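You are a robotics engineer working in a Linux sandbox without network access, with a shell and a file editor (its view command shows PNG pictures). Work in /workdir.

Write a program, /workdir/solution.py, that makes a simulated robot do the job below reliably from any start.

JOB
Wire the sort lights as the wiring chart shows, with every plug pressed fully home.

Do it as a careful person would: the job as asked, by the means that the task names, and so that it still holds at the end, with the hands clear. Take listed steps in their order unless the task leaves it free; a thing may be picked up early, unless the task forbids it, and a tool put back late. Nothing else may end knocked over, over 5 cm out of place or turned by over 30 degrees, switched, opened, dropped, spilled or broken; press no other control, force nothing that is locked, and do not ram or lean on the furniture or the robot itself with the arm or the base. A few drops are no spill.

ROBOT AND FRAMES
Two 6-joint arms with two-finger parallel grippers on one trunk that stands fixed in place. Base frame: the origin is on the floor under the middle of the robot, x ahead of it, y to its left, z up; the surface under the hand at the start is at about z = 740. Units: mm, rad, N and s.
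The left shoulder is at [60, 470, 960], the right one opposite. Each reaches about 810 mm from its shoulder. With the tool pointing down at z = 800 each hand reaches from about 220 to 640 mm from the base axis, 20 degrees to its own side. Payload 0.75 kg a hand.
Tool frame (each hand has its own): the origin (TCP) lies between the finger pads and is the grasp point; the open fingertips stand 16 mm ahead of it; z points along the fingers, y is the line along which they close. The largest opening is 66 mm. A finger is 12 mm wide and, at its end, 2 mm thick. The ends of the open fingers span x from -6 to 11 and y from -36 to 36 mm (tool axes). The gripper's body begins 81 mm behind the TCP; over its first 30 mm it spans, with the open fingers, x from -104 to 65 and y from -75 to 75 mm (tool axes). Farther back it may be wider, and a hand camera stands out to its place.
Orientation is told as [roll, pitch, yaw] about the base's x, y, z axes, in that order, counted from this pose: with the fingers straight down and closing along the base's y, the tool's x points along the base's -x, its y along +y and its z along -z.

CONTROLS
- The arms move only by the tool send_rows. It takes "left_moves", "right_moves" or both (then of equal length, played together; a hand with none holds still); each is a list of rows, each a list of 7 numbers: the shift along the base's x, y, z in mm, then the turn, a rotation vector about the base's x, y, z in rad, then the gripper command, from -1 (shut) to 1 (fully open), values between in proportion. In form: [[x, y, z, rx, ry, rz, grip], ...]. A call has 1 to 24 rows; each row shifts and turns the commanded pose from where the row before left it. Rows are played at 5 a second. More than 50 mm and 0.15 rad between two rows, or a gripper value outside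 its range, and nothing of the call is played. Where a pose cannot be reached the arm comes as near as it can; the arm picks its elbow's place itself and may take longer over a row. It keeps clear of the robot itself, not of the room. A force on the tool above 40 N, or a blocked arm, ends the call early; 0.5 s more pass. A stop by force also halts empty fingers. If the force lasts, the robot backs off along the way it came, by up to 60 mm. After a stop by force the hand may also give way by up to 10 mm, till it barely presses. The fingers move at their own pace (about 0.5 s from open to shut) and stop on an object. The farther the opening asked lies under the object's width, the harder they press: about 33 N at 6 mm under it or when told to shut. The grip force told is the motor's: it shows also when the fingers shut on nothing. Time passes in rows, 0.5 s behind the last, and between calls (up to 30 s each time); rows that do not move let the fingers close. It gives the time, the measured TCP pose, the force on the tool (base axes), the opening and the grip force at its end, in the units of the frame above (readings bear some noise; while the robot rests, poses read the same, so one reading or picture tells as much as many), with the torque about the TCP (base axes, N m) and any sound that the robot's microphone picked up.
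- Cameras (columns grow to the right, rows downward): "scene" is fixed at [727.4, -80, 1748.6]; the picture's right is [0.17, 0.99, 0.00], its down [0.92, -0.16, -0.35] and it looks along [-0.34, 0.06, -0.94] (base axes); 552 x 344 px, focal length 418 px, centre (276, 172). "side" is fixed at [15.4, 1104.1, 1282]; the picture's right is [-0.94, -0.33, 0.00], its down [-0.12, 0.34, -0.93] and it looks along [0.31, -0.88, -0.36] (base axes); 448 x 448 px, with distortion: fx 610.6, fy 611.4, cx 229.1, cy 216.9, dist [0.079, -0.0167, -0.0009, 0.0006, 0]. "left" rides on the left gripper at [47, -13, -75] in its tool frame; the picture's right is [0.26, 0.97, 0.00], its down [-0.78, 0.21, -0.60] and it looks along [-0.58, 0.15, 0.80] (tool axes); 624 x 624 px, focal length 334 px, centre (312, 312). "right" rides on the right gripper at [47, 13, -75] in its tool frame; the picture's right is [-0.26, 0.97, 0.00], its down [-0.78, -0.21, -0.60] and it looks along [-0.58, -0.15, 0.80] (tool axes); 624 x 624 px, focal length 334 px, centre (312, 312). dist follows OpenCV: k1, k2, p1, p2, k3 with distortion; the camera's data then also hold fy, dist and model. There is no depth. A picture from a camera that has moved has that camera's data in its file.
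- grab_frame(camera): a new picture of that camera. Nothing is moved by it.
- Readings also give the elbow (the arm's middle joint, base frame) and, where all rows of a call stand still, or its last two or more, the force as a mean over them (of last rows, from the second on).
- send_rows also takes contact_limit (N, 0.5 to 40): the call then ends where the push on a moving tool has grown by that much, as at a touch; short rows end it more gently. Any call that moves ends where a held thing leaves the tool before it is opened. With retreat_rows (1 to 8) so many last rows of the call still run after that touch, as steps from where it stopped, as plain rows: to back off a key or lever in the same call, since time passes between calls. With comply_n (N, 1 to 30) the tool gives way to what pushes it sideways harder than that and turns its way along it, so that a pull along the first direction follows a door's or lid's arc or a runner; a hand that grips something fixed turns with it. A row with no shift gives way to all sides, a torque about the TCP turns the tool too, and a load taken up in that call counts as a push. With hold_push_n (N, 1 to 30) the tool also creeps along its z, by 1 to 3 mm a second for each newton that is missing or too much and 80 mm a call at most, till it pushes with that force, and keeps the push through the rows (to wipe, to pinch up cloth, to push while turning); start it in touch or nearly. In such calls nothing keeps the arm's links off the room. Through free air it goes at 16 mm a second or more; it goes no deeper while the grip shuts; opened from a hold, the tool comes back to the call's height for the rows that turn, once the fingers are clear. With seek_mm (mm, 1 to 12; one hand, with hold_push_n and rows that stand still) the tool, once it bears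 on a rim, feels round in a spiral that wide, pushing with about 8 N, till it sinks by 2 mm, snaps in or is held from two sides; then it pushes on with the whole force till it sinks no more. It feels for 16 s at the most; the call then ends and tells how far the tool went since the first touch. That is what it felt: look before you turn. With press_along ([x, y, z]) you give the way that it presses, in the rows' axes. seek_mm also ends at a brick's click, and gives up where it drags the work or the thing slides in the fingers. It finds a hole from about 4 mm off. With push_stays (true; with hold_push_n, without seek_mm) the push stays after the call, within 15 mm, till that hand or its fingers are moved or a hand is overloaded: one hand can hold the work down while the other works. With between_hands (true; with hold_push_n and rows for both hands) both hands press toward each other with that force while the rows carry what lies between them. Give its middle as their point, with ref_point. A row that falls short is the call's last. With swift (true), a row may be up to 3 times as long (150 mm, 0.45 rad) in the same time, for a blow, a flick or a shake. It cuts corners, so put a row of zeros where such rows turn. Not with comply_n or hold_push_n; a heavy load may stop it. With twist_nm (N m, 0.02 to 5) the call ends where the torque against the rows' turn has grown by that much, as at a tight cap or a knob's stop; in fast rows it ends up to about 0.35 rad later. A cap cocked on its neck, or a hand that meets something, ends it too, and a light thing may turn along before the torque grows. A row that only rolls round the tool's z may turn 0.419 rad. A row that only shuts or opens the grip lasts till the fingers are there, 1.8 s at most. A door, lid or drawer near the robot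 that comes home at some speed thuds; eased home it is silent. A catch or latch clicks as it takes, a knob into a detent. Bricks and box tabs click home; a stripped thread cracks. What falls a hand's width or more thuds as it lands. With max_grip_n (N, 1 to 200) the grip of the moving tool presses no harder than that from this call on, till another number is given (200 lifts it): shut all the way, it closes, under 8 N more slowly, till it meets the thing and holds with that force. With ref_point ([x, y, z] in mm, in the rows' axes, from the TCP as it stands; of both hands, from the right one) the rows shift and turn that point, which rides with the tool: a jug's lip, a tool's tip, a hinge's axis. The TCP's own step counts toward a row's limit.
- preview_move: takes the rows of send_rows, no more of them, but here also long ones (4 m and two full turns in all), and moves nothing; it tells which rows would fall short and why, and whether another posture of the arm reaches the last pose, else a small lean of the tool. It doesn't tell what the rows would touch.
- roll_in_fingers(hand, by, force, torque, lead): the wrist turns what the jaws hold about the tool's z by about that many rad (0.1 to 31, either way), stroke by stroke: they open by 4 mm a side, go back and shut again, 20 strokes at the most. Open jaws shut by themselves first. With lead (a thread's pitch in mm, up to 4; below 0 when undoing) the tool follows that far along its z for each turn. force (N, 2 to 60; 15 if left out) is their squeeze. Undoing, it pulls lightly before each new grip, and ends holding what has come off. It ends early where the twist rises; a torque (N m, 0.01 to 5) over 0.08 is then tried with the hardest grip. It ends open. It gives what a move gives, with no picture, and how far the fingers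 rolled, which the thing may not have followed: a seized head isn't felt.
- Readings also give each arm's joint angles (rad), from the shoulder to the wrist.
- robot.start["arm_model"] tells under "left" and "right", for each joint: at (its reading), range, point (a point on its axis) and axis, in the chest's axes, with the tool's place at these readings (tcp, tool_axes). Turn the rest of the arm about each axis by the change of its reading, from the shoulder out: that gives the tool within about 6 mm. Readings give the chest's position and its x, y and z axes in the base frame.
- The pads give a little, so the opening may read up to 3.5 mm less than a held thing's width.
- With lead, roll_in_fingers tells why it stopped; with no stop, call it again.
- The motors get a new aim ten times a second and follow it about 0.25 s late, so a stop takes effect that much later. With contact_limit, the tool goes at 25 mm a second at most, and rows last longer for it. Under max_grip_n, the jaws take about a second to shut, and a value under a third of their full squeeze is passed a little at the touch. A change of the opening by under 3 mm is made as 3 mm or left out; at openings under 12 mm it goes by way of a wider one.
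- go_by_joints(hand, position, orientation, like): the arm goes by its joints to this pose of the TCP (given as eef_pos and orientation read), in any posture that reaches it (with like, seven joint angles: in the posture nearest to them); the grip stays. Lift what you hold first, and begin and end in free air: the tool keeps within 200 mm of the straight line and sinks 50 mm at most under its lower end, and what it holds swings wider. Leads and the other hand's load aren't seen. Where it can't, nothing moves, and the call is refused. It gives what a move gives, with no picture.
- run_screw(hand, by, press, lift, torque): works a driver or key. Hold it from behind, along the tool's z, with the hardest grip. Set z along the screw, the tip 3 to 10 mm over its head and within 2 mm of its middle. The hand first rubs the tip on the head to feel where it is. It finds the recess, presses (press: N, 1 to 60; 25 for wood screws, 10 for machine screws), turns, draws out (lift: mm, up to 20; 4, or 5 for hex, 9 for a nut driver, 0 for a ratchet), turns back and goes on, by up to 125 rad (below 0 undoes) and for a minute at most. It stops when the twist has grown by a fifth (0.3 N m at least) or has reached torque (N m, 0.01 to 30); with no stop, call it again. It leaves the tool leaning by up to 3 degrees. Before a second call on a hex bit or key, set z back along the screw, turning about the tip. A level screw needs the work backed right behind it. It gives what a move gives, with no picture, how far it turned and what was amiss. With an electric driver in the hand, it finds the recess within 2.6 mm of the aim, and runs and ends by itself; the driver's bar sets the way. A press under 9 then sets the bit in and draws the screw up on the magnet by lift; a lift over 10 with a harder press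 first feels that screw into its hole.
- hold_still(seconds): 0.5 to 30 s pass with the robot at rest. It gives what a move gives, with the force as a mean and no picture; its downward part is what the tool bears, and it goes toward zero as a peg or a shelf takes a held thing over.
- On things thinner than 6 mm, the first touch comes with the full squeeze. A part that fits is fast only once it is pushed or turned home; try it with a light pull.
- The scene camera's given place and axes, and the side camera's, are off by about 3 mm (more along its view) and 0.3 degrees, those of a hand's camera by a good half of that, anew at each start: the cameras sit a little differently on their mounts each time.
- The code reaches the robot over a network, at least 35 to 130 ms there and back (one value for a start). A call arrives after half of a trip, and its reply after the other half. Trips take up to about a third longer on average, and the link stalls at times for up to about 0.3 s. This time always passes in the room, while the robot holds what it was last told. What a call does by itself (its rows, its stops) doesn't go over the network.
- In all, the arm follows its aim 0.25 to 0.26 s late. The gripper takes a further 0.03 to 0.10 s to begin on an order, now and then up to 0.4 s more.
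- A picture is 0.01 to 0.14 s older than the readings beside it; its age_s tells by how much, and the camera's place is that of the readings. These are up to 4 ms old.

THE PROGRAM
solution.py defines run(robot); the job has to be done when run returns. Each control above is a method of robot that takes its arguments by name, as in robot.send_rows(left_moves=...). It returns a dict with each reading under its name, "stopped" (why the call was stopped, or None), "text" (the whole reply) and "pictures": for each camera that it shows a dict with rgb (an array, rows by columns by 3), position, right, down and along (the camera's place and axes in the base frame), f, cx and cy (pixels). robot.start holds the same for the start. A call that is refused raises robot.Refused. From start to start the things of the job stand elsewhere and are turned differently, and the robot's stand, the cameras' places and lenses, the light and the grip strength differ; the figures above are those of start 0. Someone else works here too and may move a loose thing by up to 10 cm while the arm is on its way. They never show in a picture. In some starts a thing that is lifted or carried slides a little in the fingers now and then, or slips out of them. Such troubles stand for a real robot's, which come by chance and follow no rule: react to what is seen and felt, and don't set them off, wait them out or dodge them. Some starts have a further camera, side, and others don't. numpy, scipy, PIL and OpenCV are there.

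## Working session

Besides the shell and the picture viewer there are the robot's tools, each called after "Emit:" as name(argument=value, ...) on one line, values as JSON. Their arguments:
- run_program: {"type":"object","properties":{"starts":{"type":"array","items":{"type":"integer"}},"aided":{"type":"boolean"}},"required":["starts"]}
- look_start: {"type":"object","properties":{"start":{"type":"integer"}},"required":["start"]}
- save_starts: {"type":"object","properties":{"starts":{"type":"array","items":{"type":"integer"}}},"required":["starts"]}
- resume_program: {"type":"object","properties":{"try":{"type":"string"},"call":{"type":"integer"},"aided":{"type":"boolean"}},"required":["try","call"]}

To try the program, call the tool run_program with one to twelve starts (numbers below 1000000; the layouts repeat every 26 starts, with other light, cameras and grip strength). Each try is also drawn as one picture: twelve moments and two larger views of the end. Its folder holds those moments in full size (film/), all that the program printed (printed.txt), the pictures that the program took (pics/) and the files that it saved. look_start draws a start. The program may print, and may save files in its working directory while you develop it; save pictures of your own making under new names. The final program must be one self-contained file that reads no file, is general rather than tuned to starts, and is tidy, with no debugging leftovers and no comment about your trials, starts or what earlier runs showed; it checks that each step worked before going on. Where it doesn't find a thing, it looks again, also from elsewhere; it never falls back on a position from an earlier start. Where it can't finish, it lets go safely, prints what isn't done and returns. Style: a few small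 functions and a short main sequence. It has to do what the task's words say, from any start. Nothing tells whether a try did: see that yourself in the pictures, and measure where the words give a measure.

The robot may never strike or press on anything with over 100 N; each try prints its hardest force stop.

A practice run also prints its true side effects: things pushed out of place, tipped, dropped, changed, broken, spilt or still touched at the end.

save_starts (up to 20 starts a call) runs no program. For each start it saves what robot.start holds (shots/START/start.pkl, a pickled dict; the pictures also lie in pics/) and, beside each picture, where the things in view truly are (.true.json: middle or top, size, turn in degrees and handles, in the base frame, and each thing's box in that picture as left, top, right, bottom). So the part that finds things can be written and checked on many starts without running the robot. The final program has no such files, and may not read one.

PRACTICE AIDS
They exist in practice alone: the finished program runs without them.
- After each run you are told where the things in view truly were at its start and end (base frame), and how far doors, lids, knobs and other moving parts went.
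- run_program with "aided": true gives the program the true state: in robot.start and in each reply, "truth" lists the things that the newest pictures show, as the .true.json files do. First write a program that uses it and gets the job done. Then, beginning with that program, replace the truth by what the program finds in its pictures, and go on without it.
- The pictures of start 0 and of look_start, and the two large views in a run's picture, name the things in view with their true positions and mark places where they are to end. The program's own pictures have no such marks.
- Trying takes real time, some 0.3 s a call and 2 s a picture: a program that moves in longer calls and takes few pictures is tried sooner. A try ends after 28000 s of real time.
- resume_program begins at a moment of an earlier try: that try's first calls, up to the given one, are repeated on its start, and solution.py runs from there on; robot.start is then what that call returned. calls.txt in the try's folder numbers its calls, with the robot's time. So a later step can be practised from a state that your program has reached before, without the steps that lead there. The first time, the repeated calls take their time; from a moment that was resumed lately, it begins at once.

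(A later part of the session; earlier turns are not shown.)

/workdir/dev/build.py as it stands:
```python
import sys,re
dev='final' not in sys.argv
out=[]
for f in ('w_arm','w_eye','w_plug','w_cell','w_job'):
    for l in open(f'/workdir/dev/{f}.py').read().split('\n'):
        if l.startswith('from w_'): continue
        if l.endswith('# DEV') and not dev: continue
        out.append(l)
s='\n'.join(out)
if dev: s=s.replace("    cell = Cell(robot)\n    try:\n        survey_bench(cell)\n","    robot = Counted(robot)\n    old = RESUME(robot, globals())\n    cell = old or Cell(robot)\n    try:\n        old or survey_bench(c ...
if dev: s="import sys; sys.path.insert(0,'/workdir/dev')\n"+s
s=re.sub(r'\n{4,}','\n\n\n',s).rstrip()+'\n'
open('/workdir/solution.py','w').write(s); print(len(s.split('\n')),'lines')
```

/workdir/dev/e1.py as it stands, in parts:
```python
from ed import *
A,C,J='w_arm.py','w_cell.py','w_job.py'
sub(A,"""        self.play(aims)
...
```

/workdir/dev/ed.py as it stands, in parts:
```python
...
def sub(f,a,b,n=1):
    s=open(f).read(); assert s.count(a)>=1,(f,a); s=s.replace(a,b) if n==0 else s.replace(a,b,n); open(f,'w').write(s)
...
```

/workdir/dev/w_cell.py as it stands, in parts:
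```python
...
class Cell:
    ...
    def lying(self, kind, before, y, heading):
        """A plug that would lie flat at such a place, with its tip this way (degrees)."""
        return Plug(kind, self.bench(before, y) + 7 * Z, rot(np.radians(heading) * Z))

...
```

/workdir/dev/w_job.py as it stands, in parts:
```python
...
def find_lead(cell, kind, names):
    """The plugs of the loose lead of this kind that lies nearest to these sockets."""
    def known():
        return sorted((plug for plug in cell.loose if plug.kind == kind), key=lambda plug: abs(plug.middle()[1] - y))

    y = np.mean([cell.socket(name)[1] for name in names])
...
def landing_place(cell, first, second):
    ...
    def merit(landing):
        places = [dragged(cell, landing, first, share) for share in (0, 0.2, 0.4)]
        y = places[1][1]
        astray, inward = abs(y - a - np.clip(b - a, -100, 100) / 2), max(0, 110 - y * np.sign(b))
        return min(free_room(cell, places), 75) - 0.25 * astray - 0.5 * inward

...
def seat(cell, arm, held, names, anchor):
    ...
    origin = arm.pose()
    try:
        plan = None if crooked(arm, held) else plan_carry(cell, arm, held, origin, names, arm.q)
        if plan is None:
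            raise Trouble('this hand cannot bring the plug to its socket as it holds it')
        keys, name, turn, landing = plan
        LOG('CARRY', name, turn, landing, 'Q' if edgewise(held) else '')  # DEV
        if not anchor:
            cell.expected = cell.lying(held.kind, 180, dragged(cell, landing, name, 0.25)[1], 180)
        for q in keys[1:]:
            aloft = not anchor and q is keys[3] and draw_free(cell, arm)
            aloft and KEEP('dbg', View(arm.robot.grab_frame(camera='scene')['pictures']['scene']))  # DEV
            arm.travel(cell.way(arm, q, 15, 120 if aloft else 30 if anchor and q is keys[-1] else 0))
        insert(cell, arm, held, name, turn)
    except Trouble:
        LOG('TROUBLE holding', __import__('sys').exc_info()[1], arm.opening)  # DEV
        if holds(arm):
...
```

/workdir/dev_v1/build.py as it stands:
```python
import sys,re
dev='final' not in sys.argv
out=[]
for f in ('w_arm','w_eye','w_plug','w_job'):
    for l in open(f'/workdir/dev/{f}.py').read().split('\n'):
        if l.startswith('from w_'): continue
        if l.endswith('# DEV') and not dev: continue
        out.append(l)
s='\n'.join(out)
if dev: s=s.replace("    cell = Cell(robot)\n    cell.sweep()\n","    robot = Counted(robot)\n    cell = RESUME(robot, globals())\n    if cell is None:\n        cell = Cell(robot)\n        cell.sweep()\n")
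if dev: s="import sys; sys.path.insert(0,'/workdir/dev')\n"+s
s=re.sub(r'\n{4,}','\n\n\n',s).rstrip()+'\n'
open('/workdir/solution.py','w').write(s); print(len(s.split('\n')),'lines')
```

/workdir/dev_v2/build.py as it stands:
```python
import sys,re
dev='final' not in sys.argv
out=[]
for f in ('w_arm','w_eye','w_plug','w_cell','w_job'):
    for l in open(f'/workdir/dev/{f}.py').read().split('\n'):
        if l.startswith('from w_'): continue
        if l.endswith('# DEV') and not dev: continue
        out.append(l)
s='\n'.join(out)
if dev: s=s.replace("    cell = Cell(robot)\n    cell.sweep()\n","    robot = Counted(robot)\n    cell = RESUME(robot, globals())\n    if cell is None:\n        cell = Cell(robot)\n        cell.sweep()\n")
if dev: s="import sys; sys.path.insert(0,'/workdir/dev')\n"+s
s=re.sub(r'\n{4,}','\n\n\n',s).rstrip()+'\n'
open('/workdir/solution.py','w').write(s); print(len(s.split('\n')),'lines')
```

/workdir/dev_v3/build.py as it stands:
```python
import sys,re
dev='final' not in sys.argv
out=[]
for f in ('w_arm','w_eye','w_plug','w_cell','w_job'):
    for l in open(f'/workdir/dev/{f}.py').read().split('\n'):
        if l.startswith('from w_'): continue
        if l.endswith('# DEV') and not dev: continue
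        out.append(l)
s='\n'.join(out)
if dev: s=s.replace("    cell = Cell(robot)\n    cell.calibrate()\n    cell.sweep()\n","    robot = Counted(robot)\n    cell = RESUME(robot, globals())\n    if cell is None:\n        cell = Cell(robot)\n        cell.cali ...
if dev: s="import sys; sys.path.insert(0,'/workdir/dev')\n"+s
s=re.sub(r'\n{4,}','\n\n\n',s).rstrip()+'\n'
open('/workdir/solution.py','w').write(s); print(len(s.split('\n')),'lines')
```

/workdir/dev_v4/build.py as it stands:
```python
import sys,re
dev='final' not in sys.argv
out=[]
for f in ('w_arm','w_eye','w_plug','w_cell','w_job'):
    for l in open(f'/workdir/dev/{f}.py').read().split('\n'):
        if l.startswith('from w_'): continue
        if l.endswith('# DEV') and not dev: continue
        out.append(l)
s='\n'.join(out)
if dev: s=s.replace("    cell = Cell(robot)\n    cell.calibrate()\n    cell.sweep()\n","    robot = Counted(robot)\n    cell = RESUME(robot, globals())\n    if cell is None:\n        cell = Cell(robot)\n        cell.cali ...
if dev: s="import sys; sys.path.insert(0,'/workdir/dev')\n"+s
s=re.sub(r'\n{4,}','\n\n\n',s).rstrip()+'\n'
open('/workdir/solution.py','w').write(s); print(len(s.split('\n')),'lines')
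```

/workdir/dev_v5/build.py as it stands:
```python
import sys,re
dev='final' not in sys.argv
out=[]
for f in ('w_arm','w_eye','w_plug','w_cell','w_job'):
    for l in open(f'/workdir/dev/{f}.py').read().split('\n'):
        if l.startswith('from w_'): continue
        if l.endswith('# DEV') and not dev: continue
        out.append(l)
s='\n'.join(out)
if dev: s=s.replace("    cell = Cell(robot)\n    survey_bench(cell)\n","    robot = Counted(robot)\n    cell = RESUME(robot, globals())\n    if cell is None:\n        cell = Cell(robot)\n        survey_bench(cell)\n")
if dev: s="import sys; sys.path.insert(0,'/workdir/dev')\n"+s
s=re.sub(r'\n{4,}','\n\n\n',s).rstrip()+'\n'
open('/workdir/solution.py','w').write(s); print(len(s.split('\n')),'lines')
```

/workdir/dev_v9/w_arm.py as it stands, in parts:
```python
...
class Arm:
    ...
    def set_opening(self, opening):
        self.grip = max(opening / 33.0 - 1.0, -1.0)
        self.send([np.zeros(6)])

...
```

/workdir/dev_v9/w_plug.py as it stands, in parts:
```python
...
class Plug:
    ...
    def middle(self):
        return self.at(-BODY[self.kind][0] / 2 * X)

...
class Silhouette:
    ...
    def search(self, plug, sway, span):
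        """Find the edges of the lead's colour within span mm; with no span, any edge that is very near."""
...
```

```bash
cd /workdir && grep -a -B22 -A6 "at 58 N" runs/041_start138/log.txt | cut -c1-170; grep -a -B12 "at 43 N" runs/041_start137/log.txt | cut -c1-150
```

```text
standing SCANNER DATA 0.52 1.00 [0.18 -0.61 -1.10] [2.08 0.11 -0.01]
SEATED SCANNER DATA 910.70
CHECK 746 step 910.70
jump left [329.9 336.4 892.4] [0.27 0.01 2.18 0.35 1.02 1.10] [0.001 -0.013 0.002 -0.002 0.001 -0.000] 914.10
  row 0 23 0.00 [0.000 0.000 0.000] [0.000 0.000 0.000]
KEEP 83 look
look [318.8 319.4 749.0] 0.99 ('p', 335, 319, 80, 1.31) ('p', 359, 307, 60, 1.3)
  lying 0.77 749 [78.  9.  2.] 0.77 749 [78.  9.  2.]
  lying 0.77 747 [61.  2.  1.] 0.77 747 [61.  2.  1.]
PLAN ['POWER DC', 'CONTROLLER DC'] left 56 [334.5 318.7 748.8] [78.5 8.7 1.9] 0.77 0.23 [0.74 0.51 2.09 -0.45 0.84 -0.68] 2.78
jump left [328.5 289.3 847.5] [0.79 0.29 2.02 -0.35 1.11 -0.80] [-0.003 -0.006 0.002 0.000 0.001 -0.001] 919.20
follow left 3 [330.1 296.9 792.2] [0.77 0.42 2.06 -0.39 0.95 -0.73] [0.001 -0.006 -0.001 0.000 0.004 -0.003] 920.50
  row 0 0 0.00 [0.000 0.000 0.000] [0.000 0.000 0.000]
  lying 0.72 748 [78.  8.  1.] 0.72 749 [78.  8.  1.]
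KEEP 84 near
near 0.72 [335.0 319.5 748.5] [78.5 7.9 0.6] was [334.5 318.7 748.8] [78.5 8.7 1.9]
follow left 3 [331.4 301.5 776.8] [0.77 0.47 2.07 -0.42 0.92 -0.70] [-0.002 -0.004 -0.001 0.002 -0.001 -0.004] 922.10
follow left 2 [332.3 305.8 767.8] [0.76 0.49 2.08 -0.44 0.89 -0.69] [0.001 -0.006 -0.002 0.003 0.002 -0.005] 923.10
  settle [0.29 -3.26 4.62]
  settle [1.07 -2.84 3.92]
  settle [1.39 -2.49 3.64]
follow left 4 [333.3 311.0 755.5] [0.74 0.52 2.08 -0.46 0.85 -0.67] [0.013 -0.035 -0.004 0.001 0.022 0.010] 927.00
TROUBLE stopped in row 1 (left hand): the force on the tool passed its limit at 58 N (the readings are from after the stop); the commanded pose is now the measured one
WORK FREE left
  creep [337.7 338.9 1010.0] [342.8 332.5 1012.0] [-1.5, -1.3, -5.7] 938.20
CHECK 762 step 938.20
jump left [329.7 298.3 892.4] [0.61 0.18 1.96 -0.06 1.24 -0.43] [0.003 -0.004 -0.003 -0.002 0.008 -0.006] 939.80
  row 29 55 0.97 [0.01 -0.32 -0.10] [-0.016 0.182 -0.116]
KEEP 85 look
CHECK 831 back 1023.60
jump left [550.7 254.5 856.7] [0.13 0.76 1.37 0.96 1.18 -2.00] [0.000 0.007 0.000 -0.010 0.002 0.002] 1025.00
follow left 3 [549.3 234.6 841.6] [0.16 0.80 1.36 0.99 1.14 -2.01] [-0.003 0.000 -0.001 -0.006 0.006 -0.001] 1026.20
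  settle [-0.61 1.29 3.63]
  settle [1.40 -0.07 1.47]
  settle [0.50 -0.61 -0.18]
  back 7 [-1.19 -1.52 0.12] [0.7, -1.7, 9.8] 7.80 False
  back 13 [-0.38 -0.52 -1.54] [4.9, -1.0, 16.3] 8.00 False
HEARD heard: snap
  back 18 [1.3 2.1 -5.4] [10.7, -1.8, 26.0] 7.80 True
  back 22 [1.5 1.8 -5.7] [3.2, -1.9, 30.9] 7.80 True
  back 24 [1.2 1.1 -6.1] [0.7, -1.3, 34.2] 8.00 True
TROUBLE in press stopped in row 2 (left hand): the force on the tool passed its limit at 43 N (the readings are from after the stop); the commanded po
```

```bash
cd /workdir && python3 dev/t_land2.py 041 | sed 's/041_start//' | python3 -c "
import sys,re,numpy as np
for l in sys.stdin:
    m=re.search(r'q +(\S+) +(\S+) +(\S+) > +(\S+) +(\S+) +(\S+) sock +(\S+) \| before +(\S+) in +(\S+) head +(\S+)',l); v=list(map(float,m.groups()))
    side=np.sign(v[3]+v[5]-v[0]-v[2]); t=v[6]-60*side; d=v[6]-v[8]
    print('%4.0f'%t,l[:11],'%2d'%side,'ang %3.0f | dist %3.0f ang %3.0f head %3.0f'%(np.degrees(np.arctan2(t,235)),np.hypot(v[7],d),np.degrees(np.arctan2(d,v[7])),v[9]))
" | sort -n | paste - -
```

```text
-150 137 CONTROL -1 ang -33 | dist 231 ang -68 head -54	-150 138 CONTROL  1 ang -33 | dist 207 ang -42 head  -6
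 -90 140 D OUT    1 ang -21 | dist 230 ang -28 head -12	 -80 135 C IN     1 ang -19 | dist 173 ang -26 head   8
 -70 135 CONTROL -1 ang -17 | dist 133 ang -40 head -24	 -40 160 CONTROL  1 ang -10 | dist 150 ang -14 head  23
 -30 136 C OUT    1 ang  -7 | dist 161 ang -10 head  14	 -30 140 C IN     1 ang  -7 | dist 109 ang -16 head  12
 -30 140 CONTROL  1 ang  -7 | dist 169 ang -16 head  20	 -20 136 B IN    -1 ang  -5 | dist 105 ang   5 head -12
 -20 136 CONTROL -1 ang  -5 | dist 115 ang -14 head -43	 -10 139 CONTROL -1 ang  -2 | dist 101 ang -11 head -43
 -10 141 B OUT    1 ang  -2 | dist 177 ang  -6 head  24	 -10 141 CONTROL  1 ang  -2 | dist 153 ang -10 head  22
   0 138 B IN     1 ang   0 | dist 148 ang   0 head  15	  20 137 B OUT    1 ang   5 | dist 117 ang   4 head  56
  30 135 C OUT    1 ang   7 | dist 160 ang   4 head  25	  30 137 C OUT    1 ang   7 | dist 156 ang   3 head  24
  30 138 C OUT    1 ang   7 | dist 144 ang   2 head  17	  30 139 B IN     1 ang   7 | dist 118 ang  -1 head  24
  30 160 C OUT    1 ang   7 | dist 141 ang   4 head  22	  40 135 D OUT    1 ang  10 | dist 157 ang   8 head  30
  40 136 D OUT    1 ang  10 | dist 158 ang   6 head  28	  40 137 D OUT    1 ang  10 | dist 146 ang  13 head  39
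  40 138 D OUT   -1 ang  10 | dist 156 ang   6 head -25	  40 139 C OUT    1 ang  10 | dist 161 ang   8 head  28
  40 139 D OUT    1 ang  10 | dist 163 ang   9 head  37	  40 140 B IN    -1 ang  10 | dist 116 ang  12 head -26
  40 141 D OUT    1 ang  10 | dist 163 ang   8 head  28	  40 160 D OUT    1 ang  10 | dist 167 ang   9 head  36
  50 135 A IN    -1 ang  12 | dist 118 ang  -7 head -42	  50 136 B OUT    1 ang  12 | dist 120 ang  28 head  21
  50 141 C OUT    1 ang  12 | dist 158 ang  11 head  33	  60 135 CONTROL  1 ang  14 | dist 149 ang  43 head  42
  60 136 CONTROL  1 ang  14 | dist 134 ang  21 head  46	  60 137 CONTROL  1 ang  14 | dist 159 ang  26 head  33
  60 138 CONTROL  1 ang  14 | dist 141 ang  18 head  24	  60 139 CONTROL  1 ang  14 | dist 142 ang  25 head  49
  60 140 A IN     1 ang  14 | dist 149 ang  21 head  40	  60 140 C OUT    1 ang  14 | dist 165 ang   9 head  27
  60 140 CONTROL  1 ang  14 | dist 156 ang  26 head  31	  60 141 A IN    -1 ang  14 | dist 167 ang   5 head -18
  60 141 CONTROL  1 ang  14 | dist 163 ang  18 head  26	  60 160 CONTROL  1 ang  14 | dist 130 ang  24 head  52
  80 141 B IN     1 ang  19 | dist 168 ang  26 head  41	  90 135 B IN    -1 ang  21 | dist 114 ang  35 head   2
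 110 137 A OUT    1 ang  25 | dist 211 ang   0 head   4	 110 137 CONTROL  1 ang  25 | dist 169 ang  37 head  29
 110 139 B OUT    1 ang  25 | dist 199 ang  16 head  31	 120 136 A IN     1 ang  27 | dist 170 ang  33 head  45
 120 138 A IN     1 ang  27 | dist 176 ang  38 head  52	 130 139 A IN     1 ang  29 | dist 170 ang  31 head  46
 130 160 A IN    -1 ang  29 | dist 107 ang  22 head -10	 140 160 B IN     1 ang  31 | dist 198 ang  45 head  56
 150 138 B OUT    1 ang  33 | dist 183 ang  43 head  31	 150 160 B OUT    1 ang  33 | dist 182 ang  35 head  22
```

```bash
cd /workdir/dev && cat > p.py <<'EOF'
from ed import *
f='w_job.py'
sub(f,"""    def known():
        return sorted((plug for plug in cell.loose if plug.kind == kind), key=lambda plug: abs(plug.middle()[1] - y))
""","""    def remoteness(plug):
        doubtful = plug.view is not None and plug.score < 1.05  # cords that lie side by side may look like a plug
        return abs(plug.middle()[1] - y) + 500 * doubtful

    def known():
        return sorted((plug for plug in cell.loose if plug.kind == kind), key=remoteness)
""")
sub(f,"for share in (0, 0.2, 0.4)]","for share in (0, 0.25, 0.45)]")
sub(f,"cell.lying(held.kind, 180, dragged","cell.lying(held.kind, 165, dragged")
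sub('w_arm.py',"self.grip = max(opening / 33.0 - 1.0, -1.0)","self.grip = float(np.clip(opening / 33 - 1, -1, 1))")
EOF
PYTHONPATH=. python3 p.py; cd ..; dev/s.sh 041_start139 "PLAN\|SEATED\|TROUBLE\|LAY\|ANEW\|WORK\|AGAIN" 150 | uniq -c | tail -32; grep -a -B12 "arm has not arrived" runs/041_start140/log.txt | cut -c1-170
```

```text
      1 SEATED A IN 676.40
      1 PLAN ['CONTROLLER OUT'] left 60 [389.3 207.8 749.6] [134.2 -3.6 92.1] 0.90 1.00 [0.72 0.99 1.11 -0.12 1.63 -0.11] 12.15
      1 SEATED CONTROLLER OUT 730.10
      1 PLAN ['SCANNER DATA', 'CONTROLLER DATA'] left 60 [460.2 93.3 747.4] [-56.1 -1.4 -3.1] 0.80 0.00 [0.72 0.71 1.70 0.58 0.25 2.26] 2.21
      1 SEATED CONTROLLER DATA 813.80
      1 PLAN ['SCANNER DATA'] left 60 [436.1 221.6 751.1] [-137.0 10.0 22.0] 0.80 0.00 [0.45 0.74 1.53 0.31 1.04 0.94] 0.16
      1 SEATED SCANNER DATA 872.90
      1 PLAN ['POWER DC', 'CONTROLLER DC'] left 52 [457.6 312.1 746.9] [3.90 1.51 -1.29] 0.64 0.00 [0.58 0.52 2.22 -2.00 0.38 -0.68] 0.82
      1 SEATED CONTROLLER DC 944.10
      1 PLAN ['POWER DC'] left 64 [406.2 350.5 747.4] [130.6 3.5 1.2] 0.69 0.00 [0.45 0.68 1.70 -0.24 1.13 -0.35] 0.64
      1 SEATED POWER DC 1004.90
      1 PLAN ['B OUT', 'C IN'] left 52 [422.8 469.7 747.5] [-29.2 1.9 1.1] 0.75 0.00 [-0.22 0.44 2.45 1.99 0.48 0.37] 0.16
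      1 TROUBLE holding this hand cannot bring the plug to its socket as it holds it 15.70
      1 LAY DOWN [392.2 -5.8 747.0] [0.000 -0.000 0.000] [0.000 0.000 0.000]
      1 TROUBLE this hand cannot bring the plug to its socket as it holds it
      1 PLAN ['B OUT', 'C IN'] right 56 [390.9 -5.7 747.3] [-0.19 0.42 -1.78] 0.83 0.00 [1.16 0.89 1.33 -0.79 0.81 -1.50] 2.00
      1 TROUBLE holding stopped in row 3 (right hand): the held thing left the tool; the commanded pose is now the measured one 0.00
      1 TROUBLE stopped in row 3 (right hand): the held thing left the tool; the commanded pose is now the measured one
      1 WORK FREE right
      1 PLAN ['B OUT', 'C IN'] right 56 [381.3 34.8 747.3] [43.7 -0.3 -1.4] 0.83 0.00 [1.08 0.81 1.50 -0.63 0.29 -2.32] 1.70
      1 SEATED B OUT 1182.30
      1 PLAN ['C IN'] right 56 [344.9 -78.7 751.6] [-149.0 14.8 91.4] 0.80 0.92 [0.90 0.98 1.03 0.08 1.43 0.30] 10.99
      1 TROUBLE holding this hand cannot bring the plug to its socket as it holds it 12.80
      1 LAY DOWN [365.1 -109.3 747.0] [180.0 -0.0 0.0] [180.0 25.0 33.0]
      1 TROUBLE this hand cannot bring the plug to its socket as it holds it
      1 PLAN ['C IN'] right 60 [342.4 -114.9 749.4] [-137.0 3.9 90.6] 0.89 0.99 [0.89 0.99 1.05 0.02 1.53 0.10] 12.09
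      1 TROUBLE holding this hand cannot bring the plug to its socket as it holds it 12.80
      1 LAY DOWN [392.5 -161.3 747.0] [-145.0 -0.0 0.0] [-145.0 35.0 155.0]
      1 TROUBLE this hand cannot bring the plug to its socket as it holds it
      1 PLAN ['C IN'] right 64 [444.1 -173.6 750.4] [-100.0 1.5 -2.4] 0.71 0.01 [0.78 1.01 1.00 -0.28 1.47 -0.57] 1.03
      1 SEATED C IN 1286.70
      1 All leads are wired and their plugs are home.
DRAW 0 0
  creep [300.1 -278.3 1210.0] [303.9 -279.3 1219.9] [-1.9, -3.4, -7.9] 340.30
KEEP 32 dbg
REFUSED right [0.86 -0.48 1.65 -0.34 1.36 -2.65] [0.58 -0.79 2.04 0.30 0.62 -2.21] [293.0 -274.4 1259.5]
follow right 6 [293.0 -274.4 1259.5] [0.58 -0.79 2.04 0.30 0.62 -2.21] [0.009 -0.002 -0.006 0.001 0.000 -0.018] 343.50
REFUSED right [0.59 -0.80 2.03 0.30 0.62 -2.23] [0.72 -0.90 2.38 0.82 -0.01 -1.85] [283.5 -270.4 1240.1]
follow right 5 [283.5 -270.4 1240.1] [0.72 -0.90 2.38 0.82 -0.01 -1.85] [-0.004 -0.008 -0.009 0.231 0.018 -0.242] 346.30
REFUSED right [0.72 -0.90 2.37 1.05 0.01 -2.09] [1.15 -0.85 2.58 1.35 -0.63 -1.49] [274.3 -266.1 1156.9]
follow right 5 [274.3 -266.1 1156.9] [1.15 -0.85 2.58 1.35 -0.63 -1.49] [-0.43 -0.06 -0.21 -0.28 0.64 -0.61] 347.20
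REFUSED right [0.72 -0.91 2.37 1.06 0.01 -2.10] [1.45 -0.36 2.48 1.87 -1.26 -1.12] [265.1 -262.0 1030.0]
follow right 5 [265.1 -262.0 1030.0] [1.45 -0.36 2.48 1.87 -1.26 -1.12] [-0.73 -0.55 -0.09 -0.80 1.26 -0.94] 348.00
REFUSED right [0.72 -0.91 2.38 1.08 0.00 -2.06] [1.45 -0.36 2.48 1.87 -1.26 -1.12] [265.1 -262.0 1030.0]
TROUBLE holding the arm has not arrived 15.80
LAY DOWN [367.4 -189.5 747.0] [-25.0 -0.0 0.0] [-25.0 0.0 0.0]
jump right [277.0 -276.0 1270.7] [0.68 -0.91 2.29 0.48 0.11 -1.47] [-0.020 -0.031 0.002 0.095 0.021 -0.090] 350.40
jump right [273.2 -279.0 1300.7] [0.72 -0.90 2.18 -0.11 0.21 -0.88] [-0.011 -0.015 0.007 0.049 0.005 -0.047] 351.90
jump right [304.1 -247.3 1118.5] [0.78 -0.69 2.33 -0.23 0.43 -1.11] [-0.001 -0.013 0.002 -0.009 0.003 0.004] 352.90
jump right [332.5 -216.9 962.7] [0.84 -0.19 2.23 -0.38 0.62 -1.26] [0.000 -0.011 0.007 -0.001 0.002 -0.005] 354.20
jump right [360.9 -186.5 807.0] [0.91 0.44 1.92 -0.53 0.80 -1.41] [-0.004 -0.007 0.006 0.003 -0.001 -0.006] 355.70
follow right 5 [360.9 -186.5 762.0] [0.91 0.55 1.93 -0.60 0.70 -1.32] [0.000 -0.004 0.001 -0.001 0.003 0.003] 357.30
TROUBLE the arm has not arrived
```

```bash
cd /workdir && grep -a "^REFUSED" runs/0{26,27,30,32,36,37,39,40,41}_*/log.txt | sed 's/runs.//; s/.log.txt:REFUSED//' | cut -c1-150 | awk '{k=$1} k!=p{n=0} n++<3{print} {p=k}' | head -40; cat runs/0{40,41}_*/log.txt | grep -a "^jump" | python3 -c "
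import sys,re,numpy as np
q=np.array([list(map(float,re.findall(r'\[(.*?)\]',l)[1].split())) for l in sys.stdin]); print(q[np.argsort(q[:,1])[:8]])"
```

```text
026_start10 right [0.60 -0.56 2.59 -0.60 0.13 -2.53] [0.68 -0.59 2.70 0.14 -0.15 -2.11] [311.3 -263.3 1014.1]
026_start10 left [0.58 0.32 1.98 0.56 0.46 -0.02] [0.76 0.37 2.08 0.97 -0.32 -0.37] [456.8 154.3 857.6]
026_start11 left [0.50 -0.85 2.72 -0.05 0.20 -1.74] [0.74 -0.85 2.90 0.71 -0.34 -1.56] [291.5 324.8 1018.8]
026_start12 right [0.91 0.53 1.48 2.29 -1.18 1.80] [0.05 -0.28 2.05 0.06 1.23 2.74] [360.0 -440.0 1010.0]
026_start14 right [0.34 -0.31 2.36 -0.19 0.73 0.55] [0.24 -0.05 2.48 0.16 -0.02 0.22] [426.2 -378.9 889.5]
026_start15 right [0.64 0.58 1.53 0.40 0.65 0.26] [0.66 0.49 1.86 0.74 -0.11 -0.15] [508.4 -137.4 856.9]
026_start15 right [0.70 -0.56 2.49 -0.45 0.43 -2.55] [0.65 -0.61 2.69 0.44 -0.11 -2.10] [321.6 -281.7 1014.7]
026_start15 right [0.65 -0.62 2.69 0.47 -0.11 -2.13] [0.96 -0.53 2.68 1.20 -0.57 -1.71] [319.7 -269.9 1022.3]
026_start16 right [0.70 0.44 1.37 2.82 -1.00 -2.32] [0.74 0.37 1.53 -0.36 0.94 -2.23] [472.8 -175.4 933.8]
027_start17 right [0.54 0.47 1.70 0.36 0.55 0.24] [0.55 0.41 1.96 0.73 -0.09 -0.17] [516.1 -195.8 862.0]
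027_start17 right [0.73 0.55 1.60 0.47 0.55 0.18] [0.77 0.53 1.85 0.79 -0.25 -0.19] [490.8 -95.1 855.3]
027_start17 left [0.59 0.52 1.62 0.48 0.71 0.23] [0.59 0.43 1.99 0.71 -0.18 -0.11] [503.0 182.8 855.5]
027_start18 left [0.89 0.70 1.16 2.42 -1.61 2.04] [0.61 0.05 1.99 -0.36 0.77 -2.31] [422.8 277.0 942.2]
027_start20 right [0.33 -0.17 2.30 -0.48 0.47 0.61] [0.24 0.14 2.27 0.11 -0.04 0.03] [489.1 -373.5 886.6]
027_start20 right [0.68 0.47 1.85 0.59 0.50 1.93] [0.88 0.47 2.00 1.34 -0.09 1.85] [395.9 -102.7 813.3]
027_start20 right [0.88 0.46 2.00 1.28 -0.08 1.90] [1.08 0.59 1.79 1.96 -0.58 1.78] [388.8 -79.8 809.9]
027_start21 left [0.40 -0.16 2.31 -0.55 0.46 0.81] [0.27 0.11 2.28 0.07 -0.02 0.19] [479.1 353.6 889.9]
027_start21 left [0.27 0.10 2.28 -0.01 -0.01 0.27] [0.38 0.44 2.14 0.69 -0.50 -0.42] [540.0 340.6 839.1]
027_start22 left [0.81 -0.26 2.33 0.56 0.03 -1.87] [0.88 -0.38 2.47 1.29 -0.20 -1.85] [330.8 205.6 1022.7]
027_start23 right [0.62 0.44 1.77 0.61 0.56 0.26] [0.70 0.38 2.04 0.99 -0.20 -0.22] [461.4 -151.3 858.3]
027_start33 right [0.45 0.39 1.83 0.55 0.53 0.48] [0.51 0.37 2.02 0.84 -0.10 -0.03] [504.9 -215.3 859.9]
027_start33 right [0.29 -0.65 2.70 0.51 -0.12 -2.18] [0.73 -0.65 2.74 1.40 -0.58 -1.82] [336.9 -346.4 1022.6]
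027_start51 right [0.40 0.41 1.80 0.55 0.65 0.07] [0.50 0.38 1.98 0.86 0.01 -0.32] [511.8 -222.2 858.5]
027_start51 right [0.32 -0.16 2.28 -0.35 0.52 0.58] [0.22 0.12 2.25 0.26 0.03 -0.02] [486.9 -374.3 885.1]
030_start52 left [0.64 0.50 1.64 0.31 0.66 0.35] [0.59 0.39 2.08 0.50 -0.26 0.01] [497.6 214.8 854.4]
030_start53 right [0.89 -0.39 2.41 0.33 0.13 -1.92] [1.09 -0.35 2.50 0.96 -0.32 -1.52] [283.6 -155.0 1022.3]
030_start53 right [0.50 0.26 2.06 0.58 0.21 -0.06] [0.62 0.42 2.15 1.08 -0.57 -0.56] [499.7 -274.4 842.3]
030_start53 left [0.70 0.43 1.78 0.35 0.59 0.53] [0.67 0.33 2.21 0.55 -0.32 0.13] [457.7 207.2 854.5]
030_start54 right [0.79 -0.20 2.28 0.36 0.07 -2.20] [1.00 -0.17 2.31 1.18 -0.26 -1.83] [341.4 -137.3 1022.0]
030_start55 right [0.49 0.29 2.00 0.54 0.56 0.25] [0.59 0.27 2.16 0.84 -0.07 -0.18] [457.6 -218.5 860.3]
030_start55 right [0.65 -0.61 2.52 -0.56 0.50 -2.40] [0.56 -0.80 2.81 0.33 -0.09 -2.03] [306.8 -325.7 1013.7]
030_start55 right [0.55 -0.83 2.81 0.23 -0.08 -1.94] [1.05 -0.79 2.88 1.22 -0.68 -1.65] [286.2 -319.4 1022.5]
030_start56 right [0.62 0.53 1.61 -0.09 0.81 0.30] [0.49 0.34 2.04 0.36 -0.04 -0.04] [510.2 -241.6 865.7]
030_start56 left [0.64 0.64 1.46 0.49 0.56 -0.44] [0.75 0.63 1.67 0.98 -0.22 -0.69] [526.9 78.3 858.6]
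030_start57 left [-0.11 -0.57 2.60 -1.86 -0.19 -0.57] [0.37 -0.64 2.68 -1.61 0.20 0.18] [368.2 404.2 1017.4]
030_start57 left [0.66 -0.24 2.29 -0.02 0.09 -1.96] [0.68 -0.41 2.56 0.68 -0.25 -1.87] [365.7 260.6 1016.5]
030_start59 right [0.46 0.38 1.85 0.54 0.52 0.48] [0.52 0.36 2.03 0.84 -0.11 -0.03] [502.8 -217.5 859.6]
030_start59 right [0.30 -0.65 2.70 0.51 -0.14 -2.19] [0.73 -0.65 2.75 1.38 -0.58 -1.81] [337.8 -347.1 1022.6]
032_start62 right [0.67 -0.60 2.57 0.33 0.17 -2.00] [0.94 -0.58 2.68 0.98 -0.28 -1.65] [285.4 -231.4 1022.2]
032_start62 left [0.57 0.34 1.93 0.53 0.54 0.03] [0.73 0.35 2.08 0.93 -0.22 -0.32] [454.4 157.3 859.8]
[[ 0.1  -1.17  2.61 -0.08  0.87  0.13]
 [ 0.16 -1.14  2.6  -0.17  0.91  0.21]
 [ 0.43 -1.1   2.45  0.91  0.05  1.17]
 [ 0.25 -1.09  2.27 -0.12  0.99 -0.5 ]
 [ 0.41 -1.03  2.16 -0.29  1.05 -0.56]
 [ 0.12 -0.98  2.31 -0.14  0.55 -0.72]
 [ 0.78 -0.95  2.18 -0.46  1.17  0.07]
 [ 1.02 -0.95  2.54  1.21 -0.5   0.39]]
```

```bash
cd /workdir && python3 dev/build.py && python3 -c "import ast;ast.parse(open('solution.py').read())"
```

```text
1832 lines
```

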